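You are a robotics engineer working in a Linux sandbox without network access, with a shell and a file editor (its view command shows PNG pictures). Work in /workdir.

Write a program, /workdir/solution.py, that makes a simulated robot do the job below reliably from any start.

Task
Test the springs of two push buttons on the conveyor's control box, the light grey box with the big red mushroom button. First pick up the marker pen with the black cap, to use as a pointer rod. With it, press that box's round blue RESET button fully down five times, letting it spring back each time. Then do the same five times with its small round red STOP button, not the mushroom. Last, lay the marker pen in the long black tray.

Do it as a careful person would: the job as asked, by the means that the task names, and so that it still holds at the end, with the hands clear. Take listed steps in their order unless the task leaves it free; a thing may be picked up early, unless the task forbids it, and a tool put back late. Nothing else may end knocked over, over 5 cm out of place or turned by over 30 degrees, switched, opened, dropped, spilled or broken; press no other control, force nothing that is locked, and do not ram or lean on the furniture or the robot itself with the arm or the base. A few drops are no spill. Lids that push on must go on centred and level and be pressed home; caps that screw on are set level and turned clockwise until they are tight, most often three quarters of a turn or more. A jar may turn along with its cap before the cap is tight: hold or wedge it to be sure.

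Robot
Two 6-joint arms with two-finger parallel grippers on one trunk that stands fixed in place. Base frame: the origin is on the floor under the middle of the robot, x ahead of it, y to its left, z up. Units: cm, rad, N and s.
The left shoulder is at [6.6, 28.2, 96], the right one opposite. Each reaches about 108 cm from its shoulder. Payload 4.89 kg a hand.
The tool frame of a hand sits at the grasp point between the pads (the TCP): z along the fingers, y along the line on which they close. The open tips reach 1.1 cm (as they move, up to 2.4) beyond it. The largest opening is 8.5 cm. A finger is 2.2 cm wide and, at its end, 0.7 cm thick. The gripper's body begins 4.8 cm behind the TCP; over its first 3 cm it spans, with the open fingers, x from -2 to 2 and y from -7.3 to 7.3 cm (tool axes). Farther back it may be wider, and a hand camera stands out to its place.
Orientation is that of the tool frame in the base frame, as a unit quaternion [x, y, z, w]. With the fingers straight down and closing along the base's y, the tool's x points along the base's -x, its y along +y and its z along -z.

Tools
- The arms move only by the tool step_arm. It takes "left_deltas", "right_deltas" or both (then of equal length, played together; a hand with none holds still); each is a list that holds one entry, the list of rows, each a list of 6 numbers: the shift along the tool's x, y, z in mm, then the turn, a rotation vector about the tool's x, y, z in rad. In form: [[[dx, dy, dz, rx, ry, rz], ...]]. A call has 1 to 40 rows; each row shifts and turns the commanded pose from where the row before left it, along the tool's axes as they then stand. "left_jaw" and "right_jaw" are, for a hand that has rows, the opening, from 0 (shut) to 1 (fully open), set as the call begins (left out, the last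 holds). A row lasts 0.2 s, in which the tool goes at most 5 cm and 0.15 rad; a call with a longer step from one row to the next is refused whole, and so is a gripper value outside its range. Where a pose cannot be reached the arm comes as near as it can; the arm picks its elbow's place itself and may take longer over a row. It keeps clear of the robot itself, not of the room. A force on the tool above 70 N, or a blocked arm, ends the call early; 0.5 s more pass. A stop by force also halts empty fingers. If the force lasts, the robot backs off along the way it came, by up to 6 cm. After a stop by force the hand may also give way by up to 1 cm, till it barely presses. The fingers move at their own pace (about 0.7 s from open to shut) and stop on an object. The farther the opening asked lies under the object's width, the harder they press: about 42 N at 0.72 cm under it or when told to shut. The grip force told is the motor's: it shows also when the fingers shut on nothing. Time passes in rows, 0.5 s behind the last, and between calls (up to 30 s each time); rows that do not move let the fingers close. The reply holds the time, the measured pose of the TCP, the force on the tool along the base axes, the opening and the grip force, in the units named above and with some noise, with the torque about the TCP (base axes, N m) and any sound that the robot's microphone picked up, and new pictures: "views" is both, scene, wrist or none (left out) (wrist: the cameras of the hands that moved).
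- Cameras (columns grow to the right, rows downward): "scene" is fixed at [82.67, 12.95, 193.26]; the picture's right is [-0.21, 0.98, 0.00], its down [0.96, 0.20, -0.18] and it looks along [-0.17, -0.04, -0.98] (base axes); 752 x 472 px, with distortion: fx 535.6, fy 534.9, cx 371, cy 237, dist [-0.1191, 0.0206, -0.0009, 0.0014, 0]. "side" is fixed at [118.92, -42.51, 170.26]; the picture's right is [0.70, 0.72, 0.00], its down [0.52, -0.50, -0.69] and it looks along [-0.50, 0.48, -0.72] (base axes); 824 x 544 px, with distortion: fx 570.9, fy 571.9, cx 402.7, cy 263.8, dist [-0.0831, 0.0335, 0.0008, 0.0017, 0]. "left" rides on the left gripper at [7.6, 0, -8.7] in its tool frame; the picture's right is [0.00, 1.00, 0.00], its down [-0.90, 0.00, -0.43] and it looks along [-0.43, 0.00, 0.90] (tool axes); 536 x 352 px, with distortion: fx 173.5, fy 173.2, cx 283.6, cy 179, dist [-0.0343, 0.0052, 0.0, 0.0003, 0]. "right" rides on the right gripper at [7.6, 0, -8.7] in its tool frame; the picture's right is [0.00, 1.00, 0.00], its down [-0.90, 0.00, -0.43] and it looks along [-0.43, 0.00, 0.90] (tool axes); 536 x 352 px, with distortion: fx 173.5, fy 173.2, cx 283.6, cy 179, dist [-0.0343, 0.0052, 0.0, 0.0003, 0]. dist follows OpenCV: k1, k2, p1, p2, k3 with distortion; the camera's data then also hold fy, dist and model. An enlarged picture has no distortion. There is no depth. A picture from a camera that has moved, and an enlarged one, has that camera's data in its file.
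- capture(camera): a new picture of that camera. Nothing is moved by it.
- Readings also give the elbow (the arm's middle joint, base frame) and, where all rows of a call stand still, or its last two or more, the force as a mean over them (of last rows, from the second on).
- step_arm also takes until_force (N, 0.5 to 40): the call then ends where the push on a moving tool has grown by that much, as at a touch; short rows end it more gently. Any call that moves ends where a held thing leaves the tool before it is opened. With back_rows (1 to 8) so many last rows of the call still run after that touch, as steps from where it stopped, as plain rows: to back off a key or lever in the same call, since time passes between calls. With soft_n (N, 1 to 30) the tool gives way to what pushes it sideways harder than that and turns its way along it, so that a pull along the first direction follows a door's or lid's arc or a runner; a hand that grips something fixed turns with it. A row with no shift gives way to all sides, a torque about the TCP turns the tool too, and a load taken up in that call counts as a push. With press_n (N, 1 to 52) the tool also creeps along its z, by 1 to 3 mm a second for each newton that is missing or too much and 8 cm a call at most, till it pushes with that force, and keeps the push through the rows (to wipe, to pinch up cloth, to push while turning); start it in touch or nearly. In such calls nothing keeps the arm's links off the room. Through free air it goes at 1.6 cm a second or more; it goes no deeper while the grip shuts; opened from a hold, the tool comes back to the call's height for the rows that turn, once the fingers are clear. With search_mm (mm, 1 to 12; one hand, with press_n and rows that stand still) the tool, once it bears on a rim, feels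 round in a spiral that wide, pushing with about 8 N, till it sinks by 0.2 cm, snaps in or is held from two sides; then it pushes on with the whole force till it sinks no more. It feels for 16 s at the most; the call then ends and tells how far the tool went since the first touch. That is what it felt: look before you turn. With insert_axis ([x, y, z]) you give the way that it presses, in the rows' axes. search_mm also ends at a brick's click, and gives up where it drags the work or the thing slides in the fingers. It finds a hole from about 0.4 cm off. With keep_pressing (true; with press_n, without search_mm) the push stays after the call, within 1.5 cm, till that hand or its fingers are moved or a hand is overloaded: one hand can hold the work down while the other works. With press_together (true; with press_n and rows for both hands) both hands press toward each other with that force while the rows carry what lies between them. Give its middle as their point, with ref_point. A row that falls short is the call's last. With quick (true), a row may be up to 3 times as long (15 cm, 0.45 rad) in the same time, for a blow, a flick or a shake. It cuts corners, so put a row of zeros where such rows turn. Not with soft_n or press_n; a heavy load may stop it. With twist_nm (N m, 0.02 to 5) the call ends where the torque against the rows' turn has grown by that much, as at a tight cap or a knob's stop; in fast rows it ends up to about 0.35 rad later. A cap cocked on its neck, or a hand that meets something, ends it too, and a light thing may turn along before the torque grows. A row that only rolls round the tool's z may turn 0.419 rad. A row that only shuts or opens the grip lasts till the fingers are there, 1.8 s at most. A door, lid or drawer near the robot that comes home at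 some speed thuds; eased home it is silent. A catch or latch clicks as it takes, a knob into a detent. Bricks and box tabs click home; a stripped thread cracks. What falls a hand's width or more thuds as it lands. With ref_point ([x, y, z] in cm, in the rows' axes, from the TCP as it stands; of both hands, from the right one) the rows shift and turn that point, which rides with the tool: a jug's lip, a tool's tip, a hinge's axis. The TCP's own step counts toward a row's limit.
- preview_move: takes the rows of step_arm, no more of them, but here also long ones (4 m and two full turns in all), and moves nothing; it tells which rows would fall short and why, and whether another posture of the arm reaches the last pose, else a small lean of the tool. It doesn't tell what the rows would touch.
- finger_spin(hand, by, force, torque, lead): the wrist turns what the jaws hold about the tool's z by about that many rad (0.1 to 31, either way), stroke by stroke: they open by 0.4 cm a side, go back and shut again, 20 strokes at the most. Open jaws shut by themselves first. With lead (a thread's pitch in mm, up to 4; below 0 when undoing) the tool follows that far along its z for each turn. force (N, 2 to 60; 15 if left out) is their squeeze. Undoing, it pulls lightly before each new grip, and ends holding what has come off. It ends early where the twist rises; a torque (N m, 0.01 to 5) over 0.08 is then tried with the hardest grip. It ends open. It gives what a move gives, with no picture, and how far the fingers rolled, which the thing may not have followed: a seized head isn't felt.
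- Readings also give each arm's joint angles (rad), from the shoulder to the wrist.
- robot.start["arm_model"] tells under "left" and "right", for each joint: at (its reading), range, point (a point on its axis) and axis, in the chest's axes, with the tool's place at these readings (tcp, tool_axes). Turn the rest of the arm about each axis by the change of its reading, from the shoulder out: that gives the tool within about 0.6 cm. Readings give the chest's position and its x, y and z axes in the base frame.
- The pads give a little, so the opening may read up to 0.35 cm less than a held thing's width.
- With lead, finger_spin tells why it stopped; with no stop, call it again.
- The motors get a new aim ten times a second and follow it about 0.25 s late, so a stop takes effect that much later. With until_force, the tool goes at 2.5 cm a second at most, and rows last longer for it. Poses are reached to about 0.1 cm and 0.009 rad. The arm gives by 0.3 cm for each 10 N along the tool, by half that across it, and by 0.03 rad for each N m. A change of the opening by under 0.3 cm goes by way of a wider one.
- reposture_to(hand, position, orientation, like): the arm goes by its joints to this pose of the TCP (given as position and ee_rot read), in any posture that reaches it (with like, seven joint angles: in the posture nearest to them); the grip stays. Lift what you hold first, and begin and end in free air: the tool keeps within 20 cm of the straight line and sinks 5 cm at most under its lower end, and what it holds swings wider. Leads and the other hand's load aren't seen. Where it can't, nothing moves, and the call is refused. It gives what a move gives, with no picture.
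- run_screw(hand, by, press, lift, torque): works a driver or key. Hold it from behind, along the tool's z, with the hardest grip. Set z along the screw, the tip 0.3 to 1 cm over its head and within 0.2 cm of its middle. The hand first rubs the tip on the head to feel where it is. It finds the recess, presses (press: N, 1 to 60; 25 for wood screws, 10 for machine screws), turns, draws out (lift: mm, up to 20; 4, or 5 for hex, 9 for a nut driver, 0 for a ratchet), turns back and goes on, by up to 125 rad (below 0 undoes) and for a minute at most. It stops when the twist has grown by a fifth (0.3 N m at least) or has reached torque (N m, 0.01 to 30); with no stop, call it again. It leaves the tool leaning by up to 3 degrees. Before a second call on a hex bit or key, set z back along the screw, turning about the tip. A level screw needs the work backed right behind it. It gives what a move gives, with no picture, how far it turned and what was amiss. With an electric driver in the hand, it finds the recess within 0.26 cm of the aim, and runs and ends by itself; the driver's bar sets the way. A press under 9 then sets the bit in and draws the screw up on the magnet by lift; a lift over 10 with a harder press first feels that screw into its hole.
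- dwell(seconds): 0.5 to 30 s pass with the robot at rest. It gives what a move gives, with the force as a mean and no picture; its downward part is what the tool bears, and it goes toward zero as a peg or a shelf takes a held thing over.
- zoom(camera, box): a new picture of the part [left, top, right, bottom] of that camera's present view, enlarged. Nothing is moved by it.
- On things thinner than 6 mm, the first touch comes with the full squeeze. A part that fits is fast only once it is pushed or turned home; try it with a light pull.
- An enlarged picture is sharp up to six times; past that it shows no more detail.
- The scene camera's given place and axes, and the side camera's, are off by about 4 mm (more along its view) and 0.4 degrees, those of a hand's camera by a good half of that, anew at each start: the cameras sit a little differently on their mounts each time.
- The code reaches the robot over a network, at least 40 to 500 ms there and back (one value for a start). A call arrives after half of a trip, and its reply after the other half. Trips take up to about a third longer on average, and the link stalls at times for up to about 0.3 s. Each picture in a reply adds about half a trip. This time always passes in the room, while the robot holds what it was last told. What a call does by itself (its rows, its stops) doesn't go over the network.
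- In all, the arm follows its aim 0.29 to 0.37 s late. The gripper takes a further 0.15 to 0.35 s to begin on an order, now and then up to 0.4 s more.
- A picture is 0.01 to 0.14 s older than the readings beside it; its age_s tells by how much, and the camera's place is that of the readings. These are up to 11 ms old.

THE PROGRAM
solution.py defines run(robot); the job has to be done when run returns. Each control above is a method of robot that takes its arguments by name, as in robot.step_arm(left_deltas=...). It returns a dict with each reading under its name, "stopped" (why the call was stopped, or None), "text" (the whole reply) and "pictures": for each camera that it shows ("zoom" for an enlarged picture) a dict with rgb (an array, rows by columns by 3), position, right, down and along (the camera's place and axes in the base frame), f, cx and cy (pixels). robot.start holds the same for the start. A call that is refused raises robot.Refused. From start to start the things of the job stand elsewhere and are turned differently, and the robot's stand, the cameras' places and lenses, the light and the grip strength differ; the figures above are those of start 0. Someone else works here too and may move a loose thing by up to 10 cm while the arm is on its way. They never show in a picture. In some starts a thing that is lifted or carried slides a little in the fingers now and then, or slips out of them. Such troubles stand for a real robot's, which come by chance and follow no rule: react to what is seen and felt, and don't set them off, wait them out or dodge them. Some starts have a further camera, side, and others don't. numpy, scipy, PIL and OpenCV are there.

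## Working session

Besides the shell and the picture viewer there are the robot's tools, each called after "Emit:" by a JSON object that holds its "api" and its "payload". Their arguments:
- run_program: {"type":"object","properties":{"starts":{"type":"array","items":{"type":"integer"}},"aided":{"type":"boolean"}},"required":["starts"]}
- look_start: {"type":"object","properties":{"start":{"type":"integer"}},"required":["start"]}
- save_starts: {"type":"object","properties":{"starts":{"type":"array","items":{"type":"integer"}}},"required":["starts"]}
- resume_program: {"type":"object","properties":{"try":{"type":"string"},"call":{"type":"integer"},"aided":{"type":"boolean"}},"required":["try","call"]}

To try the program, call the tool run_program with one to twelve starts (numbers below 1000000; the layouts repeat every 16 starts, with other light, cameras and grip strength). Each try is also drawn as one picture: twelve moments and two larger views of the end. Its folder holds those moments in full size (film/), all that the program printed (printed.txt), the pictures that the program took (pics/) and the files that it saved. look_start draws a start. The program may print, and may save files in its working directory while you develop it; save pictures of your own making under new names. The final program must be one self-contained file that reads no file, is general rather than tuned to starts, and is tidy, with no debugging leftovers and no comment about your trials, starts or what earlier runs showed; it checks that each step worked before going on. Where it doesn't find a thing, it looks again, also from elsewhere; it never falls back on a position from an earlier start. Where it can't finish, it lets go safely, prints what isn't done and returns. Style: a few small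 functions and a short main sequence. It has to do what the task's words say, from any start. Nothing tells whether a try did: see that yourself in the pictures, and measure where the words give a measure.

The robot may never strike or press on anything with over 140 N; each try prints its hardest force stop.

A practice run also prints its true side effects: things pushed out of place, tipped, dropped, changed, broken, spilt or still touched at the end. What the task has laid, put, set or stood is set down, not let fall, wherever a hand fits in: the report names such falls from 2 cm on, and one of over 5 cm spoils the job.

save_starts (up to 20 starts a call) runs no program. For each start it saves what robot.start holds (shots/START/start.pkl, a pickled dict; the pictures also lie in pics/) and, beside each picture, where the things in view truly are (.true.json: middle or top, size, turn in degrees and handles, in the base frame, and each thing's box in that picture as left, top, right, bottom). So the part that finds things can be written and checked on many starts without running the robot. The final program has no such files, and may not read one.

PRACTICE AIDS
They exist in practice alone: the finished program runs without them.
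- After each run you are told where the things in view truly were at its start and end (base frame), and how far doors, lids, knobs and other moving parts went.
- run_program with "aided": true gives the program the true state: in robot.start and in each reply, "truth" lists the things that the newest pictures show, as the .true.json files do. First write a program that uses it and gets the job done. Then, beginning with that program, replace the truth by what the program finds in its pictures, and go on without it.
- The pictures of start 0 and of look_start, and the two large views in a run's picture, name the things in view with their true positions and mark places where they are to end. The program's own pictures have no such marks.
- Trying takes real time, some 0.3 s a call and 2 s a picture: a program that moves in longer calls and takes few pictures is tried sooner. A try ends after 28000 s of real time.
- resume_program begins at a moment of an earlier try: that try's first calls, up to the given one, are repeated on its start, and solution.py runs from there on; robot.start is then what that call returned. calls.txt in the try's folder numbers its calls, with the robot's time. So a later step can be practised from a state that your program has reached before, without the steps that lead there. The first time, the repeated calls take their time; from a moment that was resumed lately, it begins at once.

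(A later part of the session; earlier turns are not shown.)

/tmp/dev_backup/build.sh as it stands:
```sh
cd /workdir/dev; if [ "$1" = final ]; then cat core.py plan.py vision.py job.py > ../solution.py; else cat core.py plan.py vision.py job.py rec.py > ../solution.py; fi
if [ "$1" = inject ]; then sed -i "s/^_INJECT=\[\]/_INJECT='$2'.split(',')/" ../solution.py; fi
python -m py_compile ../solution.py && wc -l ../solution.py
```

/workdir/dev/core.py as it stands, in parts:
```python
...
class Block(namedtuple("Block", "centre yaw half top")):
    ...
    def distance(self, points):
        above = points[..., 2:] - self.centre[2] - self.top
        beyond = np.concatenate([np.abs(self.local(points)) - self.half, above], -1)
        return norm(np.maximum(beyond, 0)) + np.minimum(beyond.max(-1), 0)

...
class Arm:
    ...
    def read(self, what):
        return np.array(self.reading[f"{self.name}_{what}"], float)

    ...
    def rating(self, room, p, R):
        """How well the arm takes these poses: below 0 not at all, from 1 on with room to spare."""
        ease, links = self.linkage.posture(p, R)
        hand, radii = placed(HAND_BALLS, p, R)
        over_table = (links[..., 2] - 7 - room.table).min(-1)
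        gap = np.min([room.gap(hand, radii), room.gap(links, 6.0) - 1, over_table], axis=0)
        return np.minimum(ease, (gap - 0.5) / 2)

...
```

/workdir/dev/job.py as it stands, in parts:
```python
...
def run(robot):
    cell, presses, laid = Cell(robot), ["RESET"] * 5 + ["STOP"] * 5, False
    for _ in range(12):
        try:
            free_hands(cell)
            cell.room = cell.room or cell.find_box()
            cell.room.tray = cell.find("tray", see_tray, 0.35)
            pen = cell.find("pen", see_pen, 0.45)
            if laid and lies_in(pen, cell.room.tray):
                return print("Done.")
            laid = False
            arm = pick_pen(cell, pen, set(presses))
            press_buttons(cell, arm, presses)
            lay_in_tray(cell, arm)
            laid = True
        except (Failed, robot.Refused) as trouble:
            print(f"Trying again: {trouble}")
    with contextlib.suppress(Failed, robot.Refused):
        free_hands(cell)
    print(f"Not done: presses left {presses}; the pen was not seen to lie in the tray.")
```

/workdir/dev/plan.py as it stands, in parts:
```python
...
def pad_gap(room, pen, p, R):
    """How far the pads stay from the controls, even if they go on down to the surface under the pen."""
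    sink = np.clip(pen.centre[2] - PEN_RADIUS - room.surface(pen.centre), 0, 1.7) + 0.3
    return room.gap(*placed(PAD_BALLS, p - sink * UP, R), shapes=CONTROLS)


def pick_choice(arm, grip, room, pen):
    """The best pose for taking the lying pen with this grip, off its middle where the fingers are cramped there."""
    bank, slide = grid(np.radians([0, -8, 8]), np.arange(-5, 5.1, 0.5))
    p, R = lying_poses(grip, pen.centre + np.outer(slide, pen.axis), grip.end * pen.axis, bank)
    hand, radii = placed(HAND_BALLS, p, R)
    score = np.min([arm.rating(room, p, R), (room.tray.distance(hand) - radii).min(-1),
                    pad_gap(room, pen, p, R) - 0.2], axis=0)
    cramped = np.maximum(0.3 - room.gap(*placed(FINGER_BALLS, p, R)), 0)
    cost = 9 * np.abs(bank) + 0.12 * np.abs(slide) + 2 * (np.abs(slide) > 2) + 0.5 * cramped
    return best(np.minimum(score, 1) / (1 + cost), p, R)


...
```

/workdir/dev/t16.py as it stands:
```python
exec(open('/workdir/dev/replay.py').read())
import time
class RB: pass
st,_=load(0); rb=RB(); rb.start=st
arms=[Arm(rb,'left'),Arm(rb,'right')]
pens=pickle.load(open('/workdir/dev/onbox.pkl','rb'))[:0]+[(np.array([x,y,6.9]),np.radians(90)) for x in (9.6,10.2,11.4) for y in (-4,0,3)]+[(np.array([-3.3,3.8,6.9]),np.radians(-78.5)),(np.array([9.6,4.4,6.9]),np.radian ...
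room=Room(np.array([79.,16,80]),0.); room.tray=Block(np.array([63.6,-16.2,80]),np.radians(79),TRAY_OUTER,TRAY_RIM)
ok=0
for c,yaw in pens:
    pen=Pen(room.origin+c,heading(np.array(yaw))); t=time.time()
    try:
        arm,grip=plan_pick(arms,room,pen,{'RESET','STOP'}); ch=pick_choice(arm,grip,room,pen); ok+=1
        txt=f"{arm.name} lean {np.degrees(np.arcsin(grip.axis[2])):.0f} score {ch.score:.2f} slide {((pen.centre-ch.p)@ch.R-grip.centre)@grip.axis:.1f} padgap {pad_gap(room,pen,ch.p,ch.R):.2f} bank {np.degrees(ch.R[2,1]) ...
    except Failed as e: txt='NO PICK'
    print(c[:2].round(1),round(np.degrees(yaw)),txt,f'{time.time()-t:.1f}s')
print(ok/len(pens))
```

Emit:
{"api": "run_program", "payload": {"starts": [16,17,18,19,20,21,22,23], "aided": true}}

```text
start 16: the program ran to its end; ended at 307 s after 123 calls; force stops 0; side effects: none; picture: runs/025_start16/film.png
truly, at the start (base frame, cm): marker pen middle [66.4, 18.2, 80.9], turned 38.0 degrees; reset button middle [91.2, 16.0, 86.8], slid to -0.0 (shut 0.0, open 0.4); belt stop button middle [84.0, 16.0, 86.8], slid to -0.0 (shut 0.0, open 0.4); black parts tray top [84.0, -19.9, 80.4], turned 127.0 degrees
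truly, at the end (base frame, cm): marker pen middle [83.2, -20.2, 81.3], turned -53.0 degrees; reset button middle [91.2, 16.0, 86.8], slid to -0.0 (shut 0.0, open 0.4); belt stop button middle [84.0, 16.0, 86.8], slid to -0.0 (shut 0.0, open 0.4); black parts tray top [84.0, -19.9, 80.4], turned 127.0 degrees; radio module middle [55.4, -45.0, 81.5], turned -90.0 degrees
truly, parts that move: reset button slides from 0 (shut) to 4 (open) mm: -0 at the start, -0 to 4 on the way, -0 at the end; belt stop button slides from 0 (shut) to 4 (open) mm: -0 at the start, -0 to 4 on the way, -0 at the end; belt direction switch turns from -25 (shut) to 25 (open) degrees: -25 at the start, -25 to -25 on the way, -25 at the end; belt start button slides from 0 (shut) to 4 (open) mm: -0 at the start, -0 to -0 on the way, -0 at the end; main switch turns from 0 (shut) to 90 (open) degrees: 90 at the start, 90 to 90 on the way, 90 at the end; shuttle switch turns from -25 (shut) to 25 (open) degrees: -25 at the start, -25 to -25 on the way, -25 at the end; belt speed dial turns from 0 (shut) to 180 (open) degrees: 90 at the start, 90 to 90 on the way, 90 at the end; emergency stop button slides from 0 (shut) to 8 (open) mm: 0 at the start, 0 to 0 on the way, 0 at the end
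Trying again: the fingers did not close on the pen
Trying again: placed
Trying again: RESET cannot be pressed with this grip
Done.

start 17: the program ran to its end; ended at 210 s after 97 calls; force stops 0; side effects: none; picture: runs/025_start17/film.png
truly, at the start (base frame, cm): marker pen middle [64.7, 20.6, 80.9], turned -145.0 degrees; reset button middle [91.2, 16.0, 86.8], slid to -0.0 (shut 0.0, open 0.4); belt stop button middle [84.0, 16.0, 86.8], slid to -0.0 (shut 0.0, open 0.4); black parts tray top [63.6, -16.2, 80.4], turned 79.0 degrees; parts tray middle [63.6, -16.2, 81.1], turned 79.0 degrees
truly, at the end (base frame, cm): marker pen middle [63.5, -15.6, 81.4], turned 90.0 degrees; reset button middle [91.2, 16.0, 86.8], slid to -0.0 (shut 0.0, open 0.4); belt stop button middle [84.0, 16.0, 86.8], slid to -0.0 (shut 0.0, open 0.4); black parts tray top [63.6, -16.2, 80.4], turned 79.0 degrees
truly, parts that move: reset button slides from 0 (shut) to 4 (open) mm: -0 at the start, -0 to 4 on the way, -0 at the end; belt stop button slides from 0 (shut) to 4 (open) mm: -0 at the start, -0 to 4 on the way, -0 at the end; belt direction switch turns from -25 (shut) to 25 (open) degrees: -25 at the start, -25 to -25 on the way, -25 at the end; belt start button slides from 0 (shut) to 4 (open) mm: -0 at the start, -0 to -0 on the way, -0 at the end; shuttle switch turns from -25 (shut) to 25 (open) degrees: -25 at the start, -25 to -25 on the way, -25 at the end; main switch turns from 0 (shut) to 90 (open) degrees: 90 at the start, 90 to 90 on the way, 90 at the end; belt speed dial turns from 0 (shut) to 180 (open) degrees: 90 at the start, 90 to 90 on the way, 90 at the end; emergency stop button slides from 0 (shut) to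 8 (open) mm: 0 at the start, 0 to 0 on the way, 0 at the end
Trying again: placed
Done.

start 18: the program ran to its end; ended at 234 s after 56 calls; force stops 0; side effects: none; picture: runs/025_start18/film.png
truly, at the start (base frame, cm): marker pen middle [47.8, 2.3, 80.9], turned 69.0 degrees; reset button middle [86.2, 21.0, 86.8], slid to -0.0 (shut 0.0, open 0.4); belt stop button middle [79.0, 21.0, 86.8], slid to -0.0 (shut 0.0, open 0.4); black parts tray top [76.4, -19.7, 80.4], turned 119.0 degrees
truly, at the end (base frame, cm): marker pen middle [81.8, 26.5, 87.0], turned 43.0 degrees; reset button middle [86.2, 21.0, 86.8], slid to -0.0 (shut 0.0, open 0.4); belt stop button middle [79.0, 21.0, 86.8], slid to -0.0 (shut 0.0, open 0.4); black parts tray top [76.4, -19.7, 80.4], turned 119.0 degrees; radio module middle [52.8, -40.0, 81.5], turned -90.0 degrees
truly, parts that move: reset button slides from 0 (shut) to 4 (open) mm: -0 at the start, -0 to -0 on the way, -0 at the end; belt stop button slides from 0 (shut) to 4 (open) mm: -0 at the start, -0 to -0 on the way, -0 at the end; belt direction switch turns from -25 (shut) to 25 (open) degrees: -25 at the start, -25 to -25 on the way, -25 at the end; belt start button slides from 0 (shut) to 4 (open) mm: -0 at the start, -0 to -0 on the way, -0 at the end; main switch turns from 0 (shut) to 90 (open) degrees: 90 at the start, 90 to 90 on the way, 90 at the end; shuttle switch turns from -25 (shut) to 25 (open) degrees: -25 at the start, -25 to -25 on the way, -25 at the end; belt speed dial turns from 0 (shut) to 180 (open) degrees: 90 at the start, 90 to 90 on the way, 90 at the end; emergency stop button slides from 0 (shut) to 8 (open) mm: 0 at the start, 0 to 0 on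 the way, 0 at the end
Trying again: the fingers did not close on the pen
Trying again: placed
Trying again: the pen lies where no hand can take it
Trying again: the pen lies where no hand can take it
Trying again: the pen lies where no hand can take it
Trying again: the pen lies where no hand can take it
Trying again: the pen lies where no hand can take it
Trying again: the pen lies where no hand can take it
Trying again: the pen lies where no hand can take it
Trying again: the pen lies where no hand can take it
Trying again: the pen lies where no hand can take it
Trying again: the pen lies where no hand can take it
Not done: presses left ['RESET', 'RESET', 'RESET', 'RESET', 'RESET', 'STOP', 'STOP', 'STOP', 'STOP', 'STOP']; the pen was not seen to lie in the tray.

start 19: the program ran to its end; ended at 191 s after 93 calls; force stops 0; side effects: none; picture: runs/025_start19/film.png
truly, at the start (base frame, cm): marker pen middle [65.2, -28.5, 80.9], turned -37.0 degrees; reset button middle [86.2, 21.0, 86.8], slid to -0.0 (shut 0.0, open 0.4); belt stop button middle [79.0, 21.0, 86.8], slid to -0.0 (shut 0.0, open 0.4); black parts tray top [96.1, -14.6, 93.2], turned 76.0 degrees
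truly, at the end (base frame, cm): marker pen middle [96.5, -14.2, 94.1], turned 63.0 degrees; reset button middle [86.2, 21.0, 86.8], slid to -0.0 (shut 0.0, open 0.4); belt stop button middle [79.0, 21.0, 86.8], slid to -0.0 (shut 0.0, open 0.4); black parts tray top [96.1, -14.6, 93.2], turned 76.0 degrees
truly, parts that move: reset button slides from 0 (shut) to 4 (open) mm: -0 at the start, -0 to 4 on the way, -0 at the end; belt stop button slides from 0 (shut) to 4 (open) mm: -0 at the start, -0 to 4 on the way, -0 at the end; belt direction switch turns from -25 (shut) to 25 (open) degrees: -25 at the start, -25 to -25 on the way, -25 at the end; belt start button slides from 0 (shut) to 4 (open) mm: -0 at the start, -0 to -0 on the way, -0 at the end; shuttle switch turns from -25 (shut) to 25 (open) degrees: -25 at the start, -25 to -25 on the way, -25 at the end; main switch turns from 0 (shut) to 90 (open) degrees: 90 at the start, 90 to 90 on the way, 90 at the end; belt speed dial turns from 0 (shut) to 180 (open) degrees: 90 at the start, 90 to 90 on the way, 90 at the end; emergency stop button slides from 0 (shut) to 8 (open) mm: 0 at the start, 0 to 0 on the way, 0 at the end
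Trying again: the pen slipped out of the fingers
Done.

start 20: the program ran to its end; ended at 285 s after 125 calls; force stops 0; side effects: none; picture: runs/025_start20/film.png
truly, at the start (base frame, cm): marker pen middle [62.9, -0.9, 80.9], turned -19.0 degrees; reset button middle [81.2, 11.0, 86.8], slid to -0.0 (shut 0.0, open 0.4); belt stop button middle [74.0, 11.0, 86.8], slid to -0.0 (shut 0.0, open 0.4); black parts tray top [78.6, -15.6, 80.4], turned -167.0 degrees; main switch middle [74.5, 23.5, 87.4], turned to 90.0 degrees (shut 0.0, open 90.0); belt start button middle [74.0, 16.5, 86.8], slid to -0.0 (shut 0.0, open 0.4); belt direction switch middle [72.8, 5.0, 88.6], turned to -25.0 degrees (shut -25.0, open 25.0); emergency stop button middle [83.5, 23.5, 88.9], slid to 0.0 (shut 0.0, open 0.8); belt speed dial middle [81.2, 16.5, 87.2], turned to 90.0 degrees (shut 0.0, open 180.0); kitchen scale tare button middle [71.4, 34.5, 81.9], slid to -0.0 (shut 0.0, open 0.2); shuttle switch middle [80.3, 5.0, 88.6], turned to -25.0 degrees (shut -25.0, open 25.0)
truly, at the end (base frame, cm): marker pen middle [74.1, -16.5, 81.4], turned 37.0 degrees; reset button middle [81.2, 11.0, 86.8], slid to -0.0 (shut 0.0, open 0.4); belt stop button middle [74.0, 11.0, 86.8], slid to -0.0 (shut 0.0, open 0.4); black parts tray top [78.6, -15.6, 80.4], turned -167.0 degrees; radio module middle [58.0, -46.5, 81.5], turned -90.0 degrees
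truly, parts that move: reset button slides from 0 (shut) to 4 (open) mm: -0 at the start, -0 to 4 on the way, -0 at the end; belt stop button slides from 0 (shut) to 4 (open) mm: -0 at the start, -0 to 4 on the way, -0 at the end; main switch turns from 0 (shut) to 90 (open) degrees: 90 at the start, 90 to 90 on the way, 90 at the end; belt start button slides from 0 (shut) to 4 (open) mm: -0 at the start, -0 to -0 on the way, -0 at the end; belt direction switch turns from -25 (shut) to 25 (open) degrees: -25 at the start, -25 to -25 on the way, -25 at the end; emergency stop button slides from 0 (shut) to 8 (open) mm: 0 at the start, 0 to 0 on the way, 0 at the end; belt speed dial turns from 0 (shut) to 180 (open) degrees: 90 at the start, 90 to 90 on the way, 90 at the end; kitchen scale tare button slides from 0 (shut) to 2 (open) mm: -0 at the start, -0 to -0 on the way, -0 at the end
Trying again: placed
Trying again: STOP cannot be pressed with this grip
Trying again: the pen slipped out of the fingers
Trying again: the right arm did not get to [ 38. -58. 118.]: stopped in row 1 (right hand): the held thing left the tool; the commanded pose is now the measured one
Done.

start 21: the program ran to its end; ended at 234 s after 105 calls; force stops 0; side effects: none; picture: runs/025_start21/film.png
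truly, at the start (base frame, cm): marker pen middle [67.6, 10.2, 80.9], turned -100.0 degrees; reset button middle [86.2, 16.0, 86.8], slid to -0.0 (shut 0.0, open 0.4); belt stop button middle [79.0, 16.0, 86.8], slid to -0.0 (shut 0.0, open 0.4); black parts tray top [72.3, -20.5, 80.4], turned -123.0 degrees
truly, at the end (base frame, cm): marker pen middle [72.2, -20.3, 81.3], turned 69.0 degrees; reset button middle [86.2, 16.0, 86.8], slid to -0.0 (shut 0.0, open 0.4); belt stop button middle [79.0, 16.0, 86.8], slid to -0.0 (shut 0.0, open 0.4); black parts tray top [72.3, -20.5, 80.4], turned -123.0 degrees; radio module middle [48.6, -45.0, 81.5], turned -90.0 degrees
truly, parts that move: reset button slides from 0 (shut) to 4 (open) mm: -0 at the start, -0 to 4 on the way, -0 at the end; belt stop button slides from 0 (shut) to 4 (open) mm: -0 at the start, -0 to 4 on the way, -0 at the end; belt direction switch turns from -25 (shut) to 25 (open) degrees: -25 at the start, -25 to -25 on the way, -25 at the end; belt start button slides from 0 (shut) to 4 (open) mm: -0 at the start, -0 to -0 on the way, -0 at the end; shuttle switch turns from -25 (shut) to 25 (open) degrees: -25 at the start, -25 to -25 on the way, -25 at the end; main switch turns from 0 (shut) to 90 (open) degrees: 90 at the start, 90 to 90 on the way, 90 at the end; belt speed dial turns from 0 (shut) to 180 (open) degrees: 90 at the start, 90 to 90 on the way, 90 at the end; emergency stop button slides from 0 (shut) to 8 (open) mm: 0 at the start, 0 to 0 on the way, 0 at the end
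Trying again: placed
Done.

start 22: the program ran to its end; ended at 213 s after 102 calls; force stops 0; side effects: none; picture: runs/025_start22/film.png
truly, at the start (base frame, cm): marker pen middle [58.4, -3.1, 80.9], turned 114.0 degrees; reset button middle [86.2, 16.0, 86.8], slid to -0.0 (shut 0.0, open 0.4); belt stop button middle [79.0, 16.0, 86.8], slid to -0.0 (shut 0.0, open 0.4); black parts tray top [60.3, -21.9, 80.4], turned 167.0 degrees; parts tray middle [60.3, -21.9, 81.1], turned 167.0 degrees
truly, at the end (base frame, cm): marker pen middle [59.8, -21.7, 81.4], turned 166.0 degrees; reset button middle [86.2, 16.0, 86.8], slid to -0.0 (shut 0.0, open 0.4); belt stop button middle [79.0, 16.0, 86.8], slid to -0.0 (shut 0.0, open 0.4); black parts tray top [60.3, -21.9, 80.4], turned 167.0 degrees
truly, parts that move: reset button slides from 0 (shut) to 4 (open) mm: -0 at the start, -0 to 4 on the way, -0 at the end; belt stop button slides from 0 (shut) to 4 (open) mm: -0 at the start, -0 to 4 on the way, -0 at the end; belt direction switch turns from -25 (shut) to 25 (open) degrees: -25 at the start, -25 to -25 on the way, -25 at the end; belt start button slides from 0 (shut) to 4 (open) mm: -0 at the start, -0 to -0 on the way, -0 at the end; main switch turns from 0 (shut) to 90 (open) degrees: 90 at the start, 90 to 90 on the way, 90 at the end; shuttle switch turns from -25 (shut) to 25 (open) degrees: -25 at the start, -25 to -25 on the way, -25 at the end; belt speed dial turns from 0 (shut) to 180 (open) degrees: 90 at the start, 90 to 90 on the way, 90 at the end; emergency stop button slides from 0 (shut) to 8 (open) mm: 0 at the start, 0 to 0 on the way, 0 at the end
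Trying again: placed
Done.

start 23: the program ran to its end; ended at 314 s after 131 calls; force stops 0; side effects: none; picture: runs/025_start23/film.png
truly, at the start (base frame, cm): marker pen middle [62.1, -17.1, 80.9], turned -85.0 degrees; reset button middle [91.2, 16.0, 86.8], slid to -0.0 (shut 0.0, open 0.4); belt stop button middle [84.0, 16.0, 86.8], slid to -0.0 (shut 0.0, open 0.4); black parts tray top [83.8, -9.0, 80.4], turned 89.0 degrees; radio module middle [58.8, -45.0, 81.5], turned -90.0 degrees; parts tray middle [83.8, -9.0, 81.1], turned 89.0 degrees; main switch middle [84.5, 28.5, 87.4], turned to 90.0 degrees (shut 0.0, open 90.0)
truly, at the end (base frame, cm): marker pen middle [83.6, -10.3, 81.3], turned -80.0 degrees; reset button middle [91.2, 16.0, 86.8], slid to -0.0 (shut 0.0, open 0.4); belt stop button middle [84.0, 16.0, 86.8], slid to -0.0 (shut 0.0, open 0.4); black parts tray top [83.8, -9.0, 80.4], turned 89.0 degrees; radio module middle [58.8, -45.0, 81.5], turned -90.0 degrees
truly, parts that move: reset button slides from 0 (shut) to 4 (open) mm: -0 at the start, -0 to 4 on the way, -0 at the end; belt stop button slides from 0 (shut) to 4 (open) mm: -0 at the start, -0 to 4 on the way, -0 at the end; main switch turns from 0 (shut) to 90 (open) degrees: 90 at the start, 90 to 90 on the way, 90 at the end; belt direction switch turns from -25 (shut) to 25 (open) degrees: -25 at the start, -25 to -25 on the way, -25 at the end; belt start button slides from 0 (shut) to 4 (open) mm: -0 at the start, -0 to -0 on the way, -0 at the end; shuttle switch turns from -25 (shut) to 25 (open) degrees: -25 at the start, -25 to -25 on the way, -25 at the end; belt speed dial turns from 0 (shut) to 180 (open) degrees: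 90 at the start, 90 to 90 on the way, 90 at the end; emergency stop button slides from 0 (shut) to 8 (open) mm: 0 at the start, 0 to 0 on the way, 0 at the end
Trying again: the fingers did not close on the pen
Trying again: placed
Trying again: RESET cannot be pressed with this grip
Done.
```

```bash
cd /workdir; cp /tmp/final_v1.py solution.py; for s in 16 18 20 23 17; do echo == $s; grep -v "press_n\|see_tray\|see_box" runs/025_start$s/log.txt | awk '/see_grip/{g++; if(g>1)next} !/see_grip/{g=0} {print}' | cut -c1-200 | sed 's/stopped in row \([0-9]*\) ([a-z]* hand): the force on the tool change.\{0,2\}/TOUCH@\1 /; s/0.32941176470588235/narrow/; s/0.47058823529411764/wide/' | head -$([ $s = 18 ] && echo 19 || echo 44); done
```

```text
== 16
#10 see_pen scene 0.69 err [-0.21, 0.25, -0.27] -0.9 pitch -0.0 true [66.4, 18.2, 80.9] 38.0 0 at [66.2, 18.5, 80.6] [0.8, 0.6, -0.0] (3.9s)
  #11 t=45.7 left 26 {'left_jaw': wide} p=[65.42, 17.85, 89.42] F=[0.3, -1.1, -0.4] w=4.01   [66.4, 18.2, 80.9] 
#12 see_pen left 0.73 err [0.22, 0.08, -0.27] -0.3 pitch 0.0 true [66.4, 18.2, 80.9] 38.0 0 at [66.6, 18.3, 80.6] [0.79, 0.61, 0.0] (2.0s)
  #14 t=54.6 left 34 {'until_force': 4} p=[66.04, 17.92, 82.44] F=[-0.1, 0.7, 0.6] w=4.01  TOUCH@24 [67.5, 24.1, 80.9] 
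  #16 t=57.7 left 4 {'left_jaw': 0.0} p=[66.06, 17.87, 82.65] F=[0.4, 0.7, -0.3] w=0.0   [67.5, 24.1, 80.9] 
  #17 t=59.2 left 4 {'left_jaw': narrow} p=[66.06, 17.87, 82.85] F=[-0.3, 0.0, -0.3] w=2.8   [67.5, 24.1, 80.9] 
>>> Trying again: the fingers did not close on the pen
#21 see_pen scene 0.69 err [-0.18, 0.22, -0.27] -1.8 pitch -0.0 true [67.5, 24.1, 80.9] 38.0 0 at [67.3, 24.3, 80.6] [0.81, 0.59, -0.0] (3.6s)
  #22 t=83.5 left 26 {'left_jaw': wide} p=[66.61, 23.76, 89.42] F=[-0.5, 1.2, -0.6] w=3.99   [67.5, 24.1, 80.9] 
#23 see_pen left 0.73 err [0.21, 0.05, -0.27] -0.5 pitch 0.0 true [67.5, 24.1, 80.9] 38.0 0 at [67.7, 24.2, 80.6] [0.79, 0.61, 0.0] (3.5s)
  #25 t=92.0 left 34 {'until_force': 4} p=[67.09, 23.76, 82.43] F=[1.0, 1.1, 0.4] w=3.99  TOUCH@24 [67.5, 24.1, 80.9] 
  #27 t=95.0 left 4 {'left_jaw': 0.0} p=[67.08, 23.76, 82.63] F=[0.9, 0.6, 1.5] w=1.69   [67.5, 24.0, 80.9] 
#28 see_grip left 0.35 err along 0.24 back -0.15 y -0.07 tilt est 0.6 true 1 yaw 37.0 | slide 0.00 lean 40.7 end 1 (0.5s)
  #32 t=103.7 left 4 {'left_jaw': narrow} p=[82.83, 21.0, 93.62] F=[-0.1, -0.6, 0.6] w=2.83   [80.9, 21.7, 86.9] 
>>> PLACED top [-1.49, 5.87, 6.9] 101.35
>>> Trying again: placed
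#36 see_pen scene 0.60 err [0.03, -0.04, -0.27] -0.4 pitch 0.0 true [80.9, 21.7, 86.9] 89.0 0 at [80.9, 21.7, 86.6] [0.02, 1.0, 0.0] (5.7s)
  #37 t=127.6 left 24 {'left_jaw': wide} p=[80.64, 17.87, 95.43] F=[-0.3, 0.6, -0.5] w=4.05   [80.9, 21.7, 86.9] 
#38 see_pen left 0.57 err [0.11, 0.18, -0.26] -0.8 pitch 0.0 true [80.9, 21.7, 86.9] 89.0 0 at [81.0, 21.9, 86.6] [0.03, 1.0, 0.0] (3.1s)
  #40 t=133.3 left 3 {'left_jaw': narrow} p=[80.69, 17.59, 91.37] F=[0.5, 0.6, 0.0] w=2.84   [80.9, 21.7, 86.9] 
  #41 t=141.6 left 38 {'until_force': 0.7} p=[80.53, 17.4, 89.24] F=[-0.2, -0.4, -0.6] w=2.84   [80.9, 21.7, 86.9] 
  #42 t=144.4 left 38 {'until_force': 0.7} p=[80.55, 17.36, 88.74] F=[0.8, -1.0, 0.3] w=2.84  TOUCH@11 [80.9, 21.7, 86.9] 
  #44 t=147.5 left 4 {'left_jaw': 0.0} p=[80.55, 17.36, 88.98] F=[0.4, 0.3, -0.5] w=1.68   [81.0, 21.7, 86.9] 
>>> Trying again: RESET cannot be pressed with this grip
  #48 t=164.1 left 34 {'until_force': 3} p=[69.44, 16.1, 82.99] F=[0.4, 0.1, 0.8] w=1.68  TOUCH@19 [70.1, 11.8, 80.9] 
  #49 t=165.6 left 4 {'left_jaw': narrow} p=[69.43, 16.1, 83.32] F=[0.4, 0.1, 0.1] w=2.84   [70.0, 11.8, 80.9] 
#53 see_pen scene 0.63 err [0.05, 0.04, -0.27] -2.1 pitch -0.0 true [70.0, 11.8, 80.9] -78.0 18 at [70.0, 11.8, 80.6] [0.17, -0.99, -0.0] (5.4s)
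  #54 t=192.2 left 23 {'left_jaw': wide} p=[69.75, 12.47, 89.35] F=[0.3, -0.4, 0.0] w=4.04   [70.0, 11.8, 80.9] 
#55 see_pen left 0.67 err [0.15, -0.09, -0.27] -0.0 pitch -0.0 true [70.0, 11.8, 80.9] -78.0 18 at [70.1, 11.7, 80.6] [0.21, -0.98, -0.0] (2.2s)
  #57 t=200.7 left 34 {'until_force': 4} p=[69.98, 12.56, 82.42] F=[0.3, 0.0, 1.3] w=4.04  TOUCH@24 [70.0, 11.8, 80.9] 
  #59 t=203.8 left 4 {'left_jaw': 0.0} p=[69.97, 12.58, 82.61] F=[-0.3, 0.1, 0.4] w=1.67   [70.0, 11.8, 80.9] 
#60 see_grip left 0.31 err along 0.17 back -0.21 y -0.13 tilt est 0.5 true 17 yaw -78.0 | slide 0.21 lean 40.5 end 1 (0.9s)
  #118 t=291.5 left 31 {'until_force': 3} p=[82.59, -19.25, 83.01] F=[-0.4, -0.5, 0.6] w=1.67  TOUCH@25 [83.2, -20.3, 81.3] 
  #119 t=293.0 left 4 {'left_jaw': narrow} p=[82.61, -19.26, 83.31] F=[-0.2, 0.0, -0.7] w=2.86   [83.2, -20.2, 81.3] 
#123 see_pen scene 0.63 err [0.05, -0.2, -0.03] -1.0 pitch -0.0 true [83.2, -20.2, 81.3] -53.0 18 at [83.2, -20.4, 81.3] [0.59, -0.81, -0.0] (4.4s)
>>> Done.
== 18
#10 see_pen scene 0.71 err [-0.16, -0.08, 0.04] 0.0 pitch 0.0 true [47.8, 2.3, 80.9] 69.0 0 at [47.6, 2.2, 80.9] [0.36, 0.93, 0.0] (4.6s)
  #11 t=44.6 left 24 {'left_jaw': wide} p=[47.2, 1.62, 89.66] F=[0.1, -0.4, 0.2] w=3.95   [47.8, 2.3, 80.9] 
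#12 see_pen left 0.73 err [-0.36, 0.05, 0.09] -0.3 pitch 0.1 true [47.8, 2.3, 80.9] 69.0 0 at [47.4, 2.3, 81.0] [0.36, 0.93, 0.0] (2.2s)
  #16 t=55.0 left 34 {'until_force': 4} p=[47.06, 1.44, 82.42] F=[-0.3, 0.1, 0.7] w=4.02  TOUCH@24 [51.5, -4.3, 81.0] 
  #18 t=58.1 left 4 {'left_jaw': 0.0} p=[47.05, 1.44, 82.64] F=[0.1, 0.0, -0.1] w=0.0   [51.5, -4.3, 81.0] 
  #19 t=59.6 left 4 {'left_jaw': narrow} p=[47.11, 1.54, 82.92] F=[-0.2, -0.5, -0.1] w=2.79   [51.5, -4.3, 81.0] 
>>> Trying again: the fingers did not close on the pen
#23 see_pen scene 0.66 err [-0.09, -0.07, -0.06] -0.5 pitch 0.0 true [51.5, -4.3, 81.0] 70.0 36 at [51.4, -4.4, 80.9] [0.35, 0.94, 0.0] (8.1s)
  #24 t=84.0 left 26 {'left_jaw': wide} p=[50.92, -5.14, 89.79] F=[0.2, 0.3, 0.2] w=3.99   [51.5, -4.3, 81.0] 
#25 see_pen left 0.73 err [-0.32, 0.02, 0.02] -0.0 pitch 0.2 true [51.5, -4.3, 81.0] 70.0 36 at [51.2, -4.3, 81.0] [0.34, 0.94, 0.0] (1.4s)
  #27 t=92.6 left 34 {'until_force': 4} p=[50.96, -5.18, 82.43] F=[0.3, -0.6, 0.5] w=3.99  TOUCH@25 [51.5, -4.3, 81.0] 
  #29 t=95.7 left 4 {'left_jaw': 0.0} p=[50.94, -5.18, 82.63] F=[0.1, -0.3, 0.4] w=1.67   [51.4, -4.3, 81.0] 
#30 see_grip left 0.38 err along 0.04 back -0.10 y -0.12 tilt est 0.9 true 36 yaw 70.0 | slide 0.29 lean 39.4 end 1 (0.6s)
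  #34 t=105.7 left 4 {'left_jaw': narrow} p=[83.13, 25.64, 93.9] F=[-0.1, 0.2, -0.1] w=2.76   [81.8, 26.5, 87.0] 
>>> PLACED top [5.31, 5.14, 6.9] 23.48
>>> Trying again: placed
#38 see_pen scene 0.70 err [-0.08, -0.0, -0.06] -0.1 pitch 0.0 true [81.8, 26.5, 87.0] 43.0 90 at [81.7, 26.5, 86.9] [0.73, 0.68, 0.0] (3.9s)
>>> Trying again: the pen lies where no hand can take it
#40 see_pen scene 0.70 err [-0.09, -0.0, -0.06] -0.0 pitch 0.0 true [81.8, 26.5, 87.0] 43.0 90 at [81.7, 26.5, 86.9] [0.73, 0.68, 0.0] (3.8s)
== 20
#10 see_pen scene 0.73 err [0.0, 0.06, -0.14] 0.2 pitch -0.0 true [62.9, -0.9, 80.9] -19.0 0 at [62.9, -0.8, 80.8] [0.95, -0.32, -0.0] (3.3s)
  #11 t=46.2 right 29 {'right_jaw': wide} p=[62.5, -0.68, 89.8] F=[0.0, 0.1, 0.5] w=3.97   [62.9, -0.9, 80.9] 
#12 see_pen right 0.75 err [0.11, -0.15, -0.14] 0.4 pitch -0.0 true [62.9, -0.9, 80.9] -19.0 0 at [63.0, -1.1, 80.8] [0.95, -0.32, -0.0] (2.8s)
  #16 t=56.7 right 34 {'until_force': 4} p=[62.29, -0.91, 82.43] F=[-0.1, 1.2, 0.6] w=3.97  TOUCH@25 62.9, -0.9, 80.9] 
  #18 t=59.8 right 4 {'right_jaw': 0.0} p=[62.27, -0.93, 82.64] F=[0.4, -0.1, -0.2] w=1.69   [62.8, -1.2, 80.9] 
#19 see_grip right 0.36 err along -0.03 back 0.03 y -0.10 tilt est 0.1 true 5 yaw -19.0 | slide -0.16 lean 39.9 end 1 (0.7s)
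  #24 t=76.2 right 4 {'right_jaw': narrow} p=[73.06, 9.54, 93.56] F=[-0.4, 0.3, 0.0] w=2.74   [71.3, 7.4, 87.0] 
>>> PLACED top [-1.03, -0.82, 6.9] 94.49
>>> Trying again: placed
#28 see_pen scene 0.68 err [-0.11, -0.16, -0.24] 0.1 pitch 0.0 true [71.3, 7.4, 87.0] 166.0 36 at [71.2, 7.2, 86.8] [-0.97, 0.24, 0.0] (2.9s)
  #29 t=101.1 right 31 {'right_jaw': wide} p=[68.87, 7.71, 95.76] F=[0.0, -0.4, -0.2] w=3.96   [71.3, 7.4, 87.0] 
#30 see_pen right 0.67 err [0.08, -0.38, -0.25] 0.3 pitch 0.0 true [71.3, 7.4, 87.0] 166.0 36 at [71.4, 7.0, 86.8] [-0.97, 0.24, 0.0] (2.6s)
  #33 t=107.7 right 3 {'right_jaw': narrow} p=[68.64, 7.71, 91.47] F=[-0.5, 0.9, -0.2] w=2.79   [71.3, 7.4, 87.0] 
  #34 t=116.1 right 38 {'until_force': 0.7} p=[68.56, 7.79, 89.09] F=[-0.9, 0.2, 0.3] w=2.79   [71.3, 7.4, 87.0] 
  #35 t=118.4 right 38 {'until_force': 0.7} p=[68.5, 7.72, 88.53] F=[-0.1, 0.2, -0.1] w=2.79  TOUCH@8 [71.3, 7.4, 87.0] 
  #37 t=121.2 right 4 {'right_jaw': 0.0} p=[68.57, 7.79, 88.7] F=[-0.3, -0.3, -0.1] w=1.75   [71.3, 7.3, 87.0] 
#38 see_grip right 0.30 err along -0.03 back -0.15 y 0.17 tilt est 0.4 true 36 yaw 167.0 | slide 2.02 lean 40.4 end -1 (0.3s)
>>> Trying again: STOP cannot be pressed with this grip
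>>> Trying again: the pen slipped out of the fingers
  #80 t=180.5 right 30 {} p=[59.47, 11.74, 85.53] F=[0.2, 0.3, 0.4] w=0.0  stopped in row 1 (right hand): the held thing left the tool; [59.7, 11.2, 81.0] 
>>> Trying again: the right arm did not get to [ 38. -58. 118.]: stopped in row 1 (right hand): the held thing left the tool; the commanded pose is now the measured one
#83 see_pen scene 0.67 err [0.03, 0.01, -0.2] -0.5 pitch 0.0 true [59.7, 11.2, 81.0] -102.0 54 at [59.7, 11.2, 80.8] [-0.22, -0.98, 0.0] (3.6s)
  #84 t=206.3 left 22 {'left_jaw': wide} p=[59.77, 12.03, 89.3] F=[0.0, -0.2, -0.1] w=4.0   [59.7, 11.2, 81.0] 
#85 see_pen left 0.72 err [0.23, 0.14, -0.2] -0.1 pitch -0.0 true [59.7, 11.2, 81.0] -102.0 54 at [59.9, 11.3, 80.8] [-0.21, -0.98, -0.0] (2.2s)
  #88 t=216.7 left 34 {'until_force': 4} p=[60.2, 12.04, 82.44] F=[-0.3, -0.5, 0.9] w=4.05  TOUCH@26 [59.7, 11.2, 81.0] 
  #90 t=219.8 left 4 {'left_jaw': 0.0} p=[60.14, 11.94, 82.59] F=[-0.6, 0.7, 0.1] w=1.68   [59.9, 11.2, 81.0] 
#91 see_grip left 0.33 err along -0.11 back -0.18 y -0.08 tilt est 0.1 true 57 yaw -102.0 | slide -0.06 lean 40.0 end 1 (0.5s)
  #120 t=270.0 left 31 {'until_force': 3} p=[73.19, -17.17, 83.18] F=[1.1, 0.3, 0.6] w=1.68  TOUCH@23 [74.1, -16.5, 81.4] 
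  #121 t=271.5 left 4 {'left_jaw': narrow} p=[73.16, -17.12, 83.45] F=[-1.0, 0.4, 1.3] w=2.75   [74.1, -16.5, 81.4] 
#125 see_pen scene 0.66 err [-0.02, 0.39, 0.02] 4.0 pitch -0.0 true [74.1, -16.5, 81.4] 37.0 54 at [74.1, -16.1, 81.4] [0.76, 0.66, -0.0] (4.6s)
>>> Done.
== 23
#10 see_pen scene 0.57 err [-0.04, 0.31, -0.14] 0.6 pitch 0.0 true [62.1, -17.1, 80.9] -85.0 0 at [62.1, -16.8, 80.8] [0.1, -1.0, 0.0] (4.2s)
  #11 t=44.7 left 30 {'left_jaw': wide} p=[61.92, -15.65, 89.5] F=[-0.5, 0.3, -1.0] w=3.98   [62.1, -17.1, 80.9] 
#12 see_pen left 0.72 err [0.39, -0.13, -0.03] 0.5 pitch 0.4 true [62.1, -17.1, 80.9] -85.0 0 at [62.5, -17.2, 80.9] [0.1, -1.0, 0.01] (5.6s)
  #14 t=53.2 left 34 {'until_force': 4} p=[62.44, -16.33, 82.4] F=[0.4, 0.3, 1.3] w=3.98  TOUCH@24 [69.4, -11.2, 81.0] 
  #16 t=56.3 left 4 {'left_jaw': 0.0} p=[62.43, -16.44, 82.63] F=[0.1, 0.5, -0.6] w=0.01   [69.4, -11.2, 81.0] 
  #17 t=57.8 left 4 {'left_jaw': narrow} p=[62.43, -16.43, 82.84] F=[-0.4, 0.4, -0.7] w=2.81   [69.4, -11.2, 81.0] 
>>> Trying again: the fingers did not close on the pen
#21 see_pen scene 0.67 err [-0.15, 0.01, -0.24] -1.0 pitch -0.0 true [69.4, -11.2, 81.0] -79.0 126 at [69.3, -11.2, 80.8] [0.17, -0.98, -0.0] (2.0s)
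  #22 t=82.0 left 29 {'left_jaw': wide} p=[68.77, -10.3, 89.52] F=[0.1, 0.5, -0.5] w=3.99   [69.4, -11.2, 81.0] 
#23 see_pen left 0.73 err [0.18, -0.17, -0.18] 0.6 pitch 0.5 true [69.4, -11.2, 81.0] -79.0 126 at [69.6, -11.4, 80.8] [0.2, -0.98, 0.01] (2.6s)
  #25 t=90.5 left 34 {'until_force': 4} p=[69.47, -10.4, 82.41] F=[0.0, -0.6, 0.5] w=3.99  TOUCH@25 [69.4, -11.2, 81.0] 
  #27 t=93.6 left 4 {'left_jaw': 0.0} p=[69.47, -10.41, 82.57] F=[0.5, 0.7, 1.4] w=1.65   [69.7, -11.2, 81.0] 
#28 see_grip left 0.37 err along 0.24 back -0.14 y 0.07 tilt est 0.7 true 130 yaw -78.0 | slide 0.32 lean 39.8 end 1 (0.6s)
  #34 t=111.4 left 4 {'left_jaw': narrow} p=[84.74, 12.89, 93.56] F=[0.5, 0.3, -0.2] w=2.85   [83.6, 12.9, 86.8] 
>>> PLACED top [1.36, -2.26, 6.9] 53.22
>>> Trying again: placed
#38 see_pen scene 0.67 err [0.13, -0.13, -0.04] 1.3 pitch 0.0 true [83.6, 12.9, 86.8] 20.0 179 at [83.7, 12.8, 86.8] [0.93, 0.36, 0.0] (5.4s)
  #39 t=136.7 left 29 {'left_jaw': wide} p=[78.47, 11.25, 95.76] F=[0.5, -0.1, -0.4] w=4.06   [83.6, 12.9, 86.8] 
#40 see_pen left 0.68 err [0.11, 0.04, 0.1] 1.3 pitch 6.9 true [83.6, 12.9, 86.8] 20.0 179 at [83.7, 12.9, 86.9] [0.92, 0.36, 0.12] (3.3s)
  #42 t=142.6 left 3 {'left_jaw': narrow} p=[78.08, 11.05, 90.92] F=[-0.3, -0.8, -0.3] w=2.83   [83.6, 12.9, 86.8] 
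  #43 t=151.0 left 38 {'until_force': 0.7} p=[78.17, 10.96, 88.77] F=[-0.2, -0.4, 0.5] w=2.83   [83.6, 12.9, 86.8] 
  #44 t=154.4 left 38 {'until_force': 0.7} p=[78.16, 10.95, 88.17] F=[-1.3, 0.1, -0.2] w=2.83  TOUCH@14 [83.6, 12.9, 86.8] 
  #46 t=157.3 left 4 {'left_jaw': 0.0} p=[78.13, 10.96, 88.4] F=[-0.6, 1.4, 0.4] w=1.66   [83.6, 12.9, 86.9] 
>>> Trying again: RESET cannot be pressed with this grip
  #50 t=168.9 left 34 {'until_force': 3} p=[69.14, 10.58, 83.54] F=[-0.5, 0.5, -0.4] w=1.66  TOUCH@17 [68.0, 16.0, 81.5] 
  #51 t=170.5 left 4 {'left_jaw': narrow} p=[69.03, 10.59, 83.82] F=[0.0, -0.2, 0.4] w=2.82   [68.2, 16.0, 80.9] 
#55 see_pen scene 0.70 err [0.21, 0.09, -0.14] 1.4 pitch -0.0 true [68.2, 16.0, 80.9] 99.0 162 at [68.4, 16.1, 80.8] [-0.18, 0.98, -0.0] (3.9s)
  #56 t=195.3 left 22 {'left_jaw': wide} p=[68.57, 15.61, 89.19] F=[-0.1, -0.6, 0.3] w=4.02   [68.2, 16.0, 80.9] 
#57 see_pen left 0.73 err [-0.03, -0.03, 0.01] 1.5 pitch 0.4 true [68.2, 16.0, 80.9] 99.0 162 at [68.2, 16.0, 80.9] [-0.18, 0.98, 0.01] (2.9s)
  #59 t=204.7 left 34 {'until_force': 4} p=[68.64, 14.99, 82.42] F=[0.0, -0.1, 0.8] w=4.02  TOUCH@25 [68.2, 16.0, 80.9] 
  #61 t=207.8 left 4 {'left_jaw': 0.0} p=[68.6, 14.99, 82.59] F=[0.1, -0.4, -0.2] w=1.68   [68.3, 16.0, 80.9] 
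#62 see_grip left 0.37 err along 0.11 back -0.07 y 0.12 tilt est 0.7 true 165 yaw 100.0 | slide 0.42 lean 39.8 end 1 (0.5s)
  #126 t=299.0 left 31 {'until_force': 3} p=[83.44, -9.28, 83.03] F=[0.3, 0.1, 1.2] w=1.68  TOUCH@23 [83.7, -10.2, 81.3] 
  #127 t=301.2 left 4 {'left_jaw': narrow} p=[83.33, -9.36, 83.31] F=[0.5, -0.3, 0.6] w=2.85   [83.6, -10.3, 81.3] 
#131 see_pen scene 0.64 err [-0.17, -0.1, -0.18] -1.7 pitch 0.0 true [83.6, -10.3, 81.3] -80.0 162 at [83.4, -10.4, 81.1] [0.14, -0.99, 0.0] (4.6s)
>>> Done.
== 17
#10 see_pen scene 0.71 err [-0.02, 0.02, -0.1] -0.9 pitch 0.0 true [64.7, 20.6, 80.9] -145.0 0 at [64.7, 20.6, 80.8] [-0.83, -0.56, 0.0] (4.2s)
  #11 t=41.8 left 21 {'left_jaw': wide} p=[65.29, 21.25, 89.14] F=[0.1, 0.4, 0.5] w=3.98   [64.7, 20.6, 80.9] 
#12 see_pen left 0.65 err [0.19, -0.29, 0.13] -0.8 pitch -0.3 true [64.7, 20.6, 80.9] -145.0 0 at [64.9, 20.3, 81.0] [-0.83, -0.56, -0.01] (5.4s)
  #14 t=50.6 left 34 {'until_force': 4} p=[65.44, 20.62, 82.42] F=[-0.7, -0.7, 0.1] w=3.98  TOUCH@27 [64.7, 20.6, 80.9] 
  #16 t=53.6 left 4 {'left_jaw': 0.0} p=[65.43, 20.63, 82.6] F=[-0.1, 0.0, 0.2] w=1.7   [64.8, 20.4, 80.9] 
#17 see_grip left 0.36 err along 0.06 back -0.05 y -0.16 tilt est 0.4 true 5 yaw -145.0 | slide 0.00 lean 39.2 end 1 (0.5s)
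  #21 t=67.6 left 4 {'left_jaw': narrow} p=[87.38, 18.68, 93.61] F=[-1.0, 0.0, 0.2] w=2.8   [87.9, 18.7, 87.0] 
>>> PLACED top [4.21, 2.82, 6.9] 15.12
>>> Trying again: placed
#25 see_pen scene 0.71 err [0.02, -0.15, -0.2] -0.2 pitch -0.0 true [87.9, 18.7, 87.0] -2.0 54 at [87.9, 18.6, 86.8] [1.0, -0.04, -0.0] (3.7s)
  #26 t=93.9 right 36 {'right_jaw': wide} p=[86.36, 18.9, 95.41] F=[-0.1, -0.3, -0.3] w=3.99   [87.9, 18.7, 87.0] 
#27 see_pen right 0.72 err [-0.01, 0.15, -0.2] -0.6 pitch 0.2 true [87.9, 18.7, 87.0] -2.0 54 at [87.9, 18.8, 86.8] [1.0, -0.05, 0.0] (1.2s)
  #30 t=99.0 right 3 {'right_jaw': narrow} p=[86.44, 18.93, 91.46] F=[0.5, -0.5, -0.3] w=2.8   [87.9, 18.7, 87.0] 
  #31 t=107.3 right 38 {'until_force': 0.7} p=[86.6, 18.76, 89.33] F=[-0.6, 0.0, 0.5] w=2.8   [87.9, 18.7, 87.0] 
  #32 t=111.5 right 38 {'until_force': 0.7} p=[86.68, 18.77, 88.41] F=[0.0, 0.0, 0.3] w=2.8  TOUCH@18 87.9, 18.7, 87.0] 
  #34 t=114.3 right 4 {'right_jaw': 0.0} p=[86.7, 18.76, 88.61] F=[0.4, -0.2, -0.1] w=1.69   [87.9, 18.6, 87.0] 
#35 see_grip right 0.35 err along -0.04 back -0.08 y -0.10 tilt est 0.0 true 55 yaw -2.0 | slide 0.27 lean 47.3 end 1 (0.5s)
  #92 t=198.5 right 31 {'until_force': 3} p=[63.45, -16.8, 83.01] F=[-0.5, -0.2, 1.0] w=1.69  TOUCH@24 63.5, -15.5, 81.4] 
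  #93 t=200.0 right 4 {'right_jaw': narrow} p=[63.43, -16.77, 83.35] F=[1.0, -0.3, -0.7] w=2.74   [63.5, -15.6, 81.4] 
#97 see_pen scene 0.72 err [-0.02, 0.86, 0.06] -4.0 pitch -0.0 true [63.5, -15.6, 81.4] 90.0 54 at [63.5, -14.7, 81.5] [0.07, 1.0, -0.0] (5.1s)
>>> Done.
```

```bash
cd /workdir; sed -i 's/np.arange(-5, 5.1, 0.5))/np.arange(-6, 6.1, 0.5))/' dev/plan.py; python - <<'E'
p='/workdir/dev/plan.py'; s=open(p).read()
a="""    score = np.min([arm.rating(room, p, R), (room.tray.distance(hand) - radii).min(-1),
                    pad_gap(room, pen, p, R) - 0.2], axis=0)
"""
b="""    over_tray = (room.tray.distance(hand) - radii).min(-1)
    score = np.min([arm.rating(room, p, R), over_tray, pad_gap(room, pen, p, R)], axis=0)
"""
assert a in s; open(p,'w').write(s.replace(a,b))
p='/workdir/dev/job.py'; s=open(p).read(); open(p,'w').write(s.replace('for _ in range(12):\n        try:','for _ in range(15):\n        try:'))
E
sed -i 's/\[:0\]+\[(np.array(\[x,y,6.9\]).*for y in (-4,0,3)\]+/[60:100]+[(np.array([2.8,5.5,6.9]),np.radians(43))]+/' dev/t16.py; python dev/t16.py | grep "NO\|score 0.0\|^0\|2.8 5.5"; sh dev/build.sh inject press,carry
```

```text
[10.6 -8.3] 357 NO PICK 5.9s
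[9.2 9.5] 348 left lean 33 score 0.08 slide 4.0 padgap 0.37 bank -8 6.6s
[ 3.  -6.8] 136 left lean 20 score 0.01 slide -6.0 padgap 1.48 bank -8 7.0s
[-3.   5.2] 280 left lean 40 score 0.06 slide 6.0 padgap 0.79 bank -8 7.1s
[ 8.1 -9.1] 233 left lean 40 score 0.08 slide 6.0 padgap 4.87 bank 8 6.7s
[ 4.7 11.5] 68 left lean 40 score 0.06 slide 4.0 padgap 0.21 bank 0 5.7s
[11.6 -7.2] 272 NO PICK 6.2s
[-2.3 11.2] 258 left lean 40 score 0.08 slide 6.0 padgap 0.30 bank 0 6.1s
[ 9.6 -2.6] 81 NO PICK 5.5s
[10.8 -8.2] 287 left lean 40 score 0.08 slide 6.0 padgap 0.37 bank -8 5.4s
[-2.3  3.6] 81 left lean 40 score 0.06 slide -5.0 padgap 0.31 bank 8 5.5s
[2.8 5.5] 43 left lean 40 score 0.03 slide -0.5 padgap 0.07 bank -8 5.6s
[9.6 4.4] -92 left lean 0 score 0.02 slide 4.0 padgap 0.34 bank -8 5.4s
0.9302325581395349
1052 ../solution.py
```

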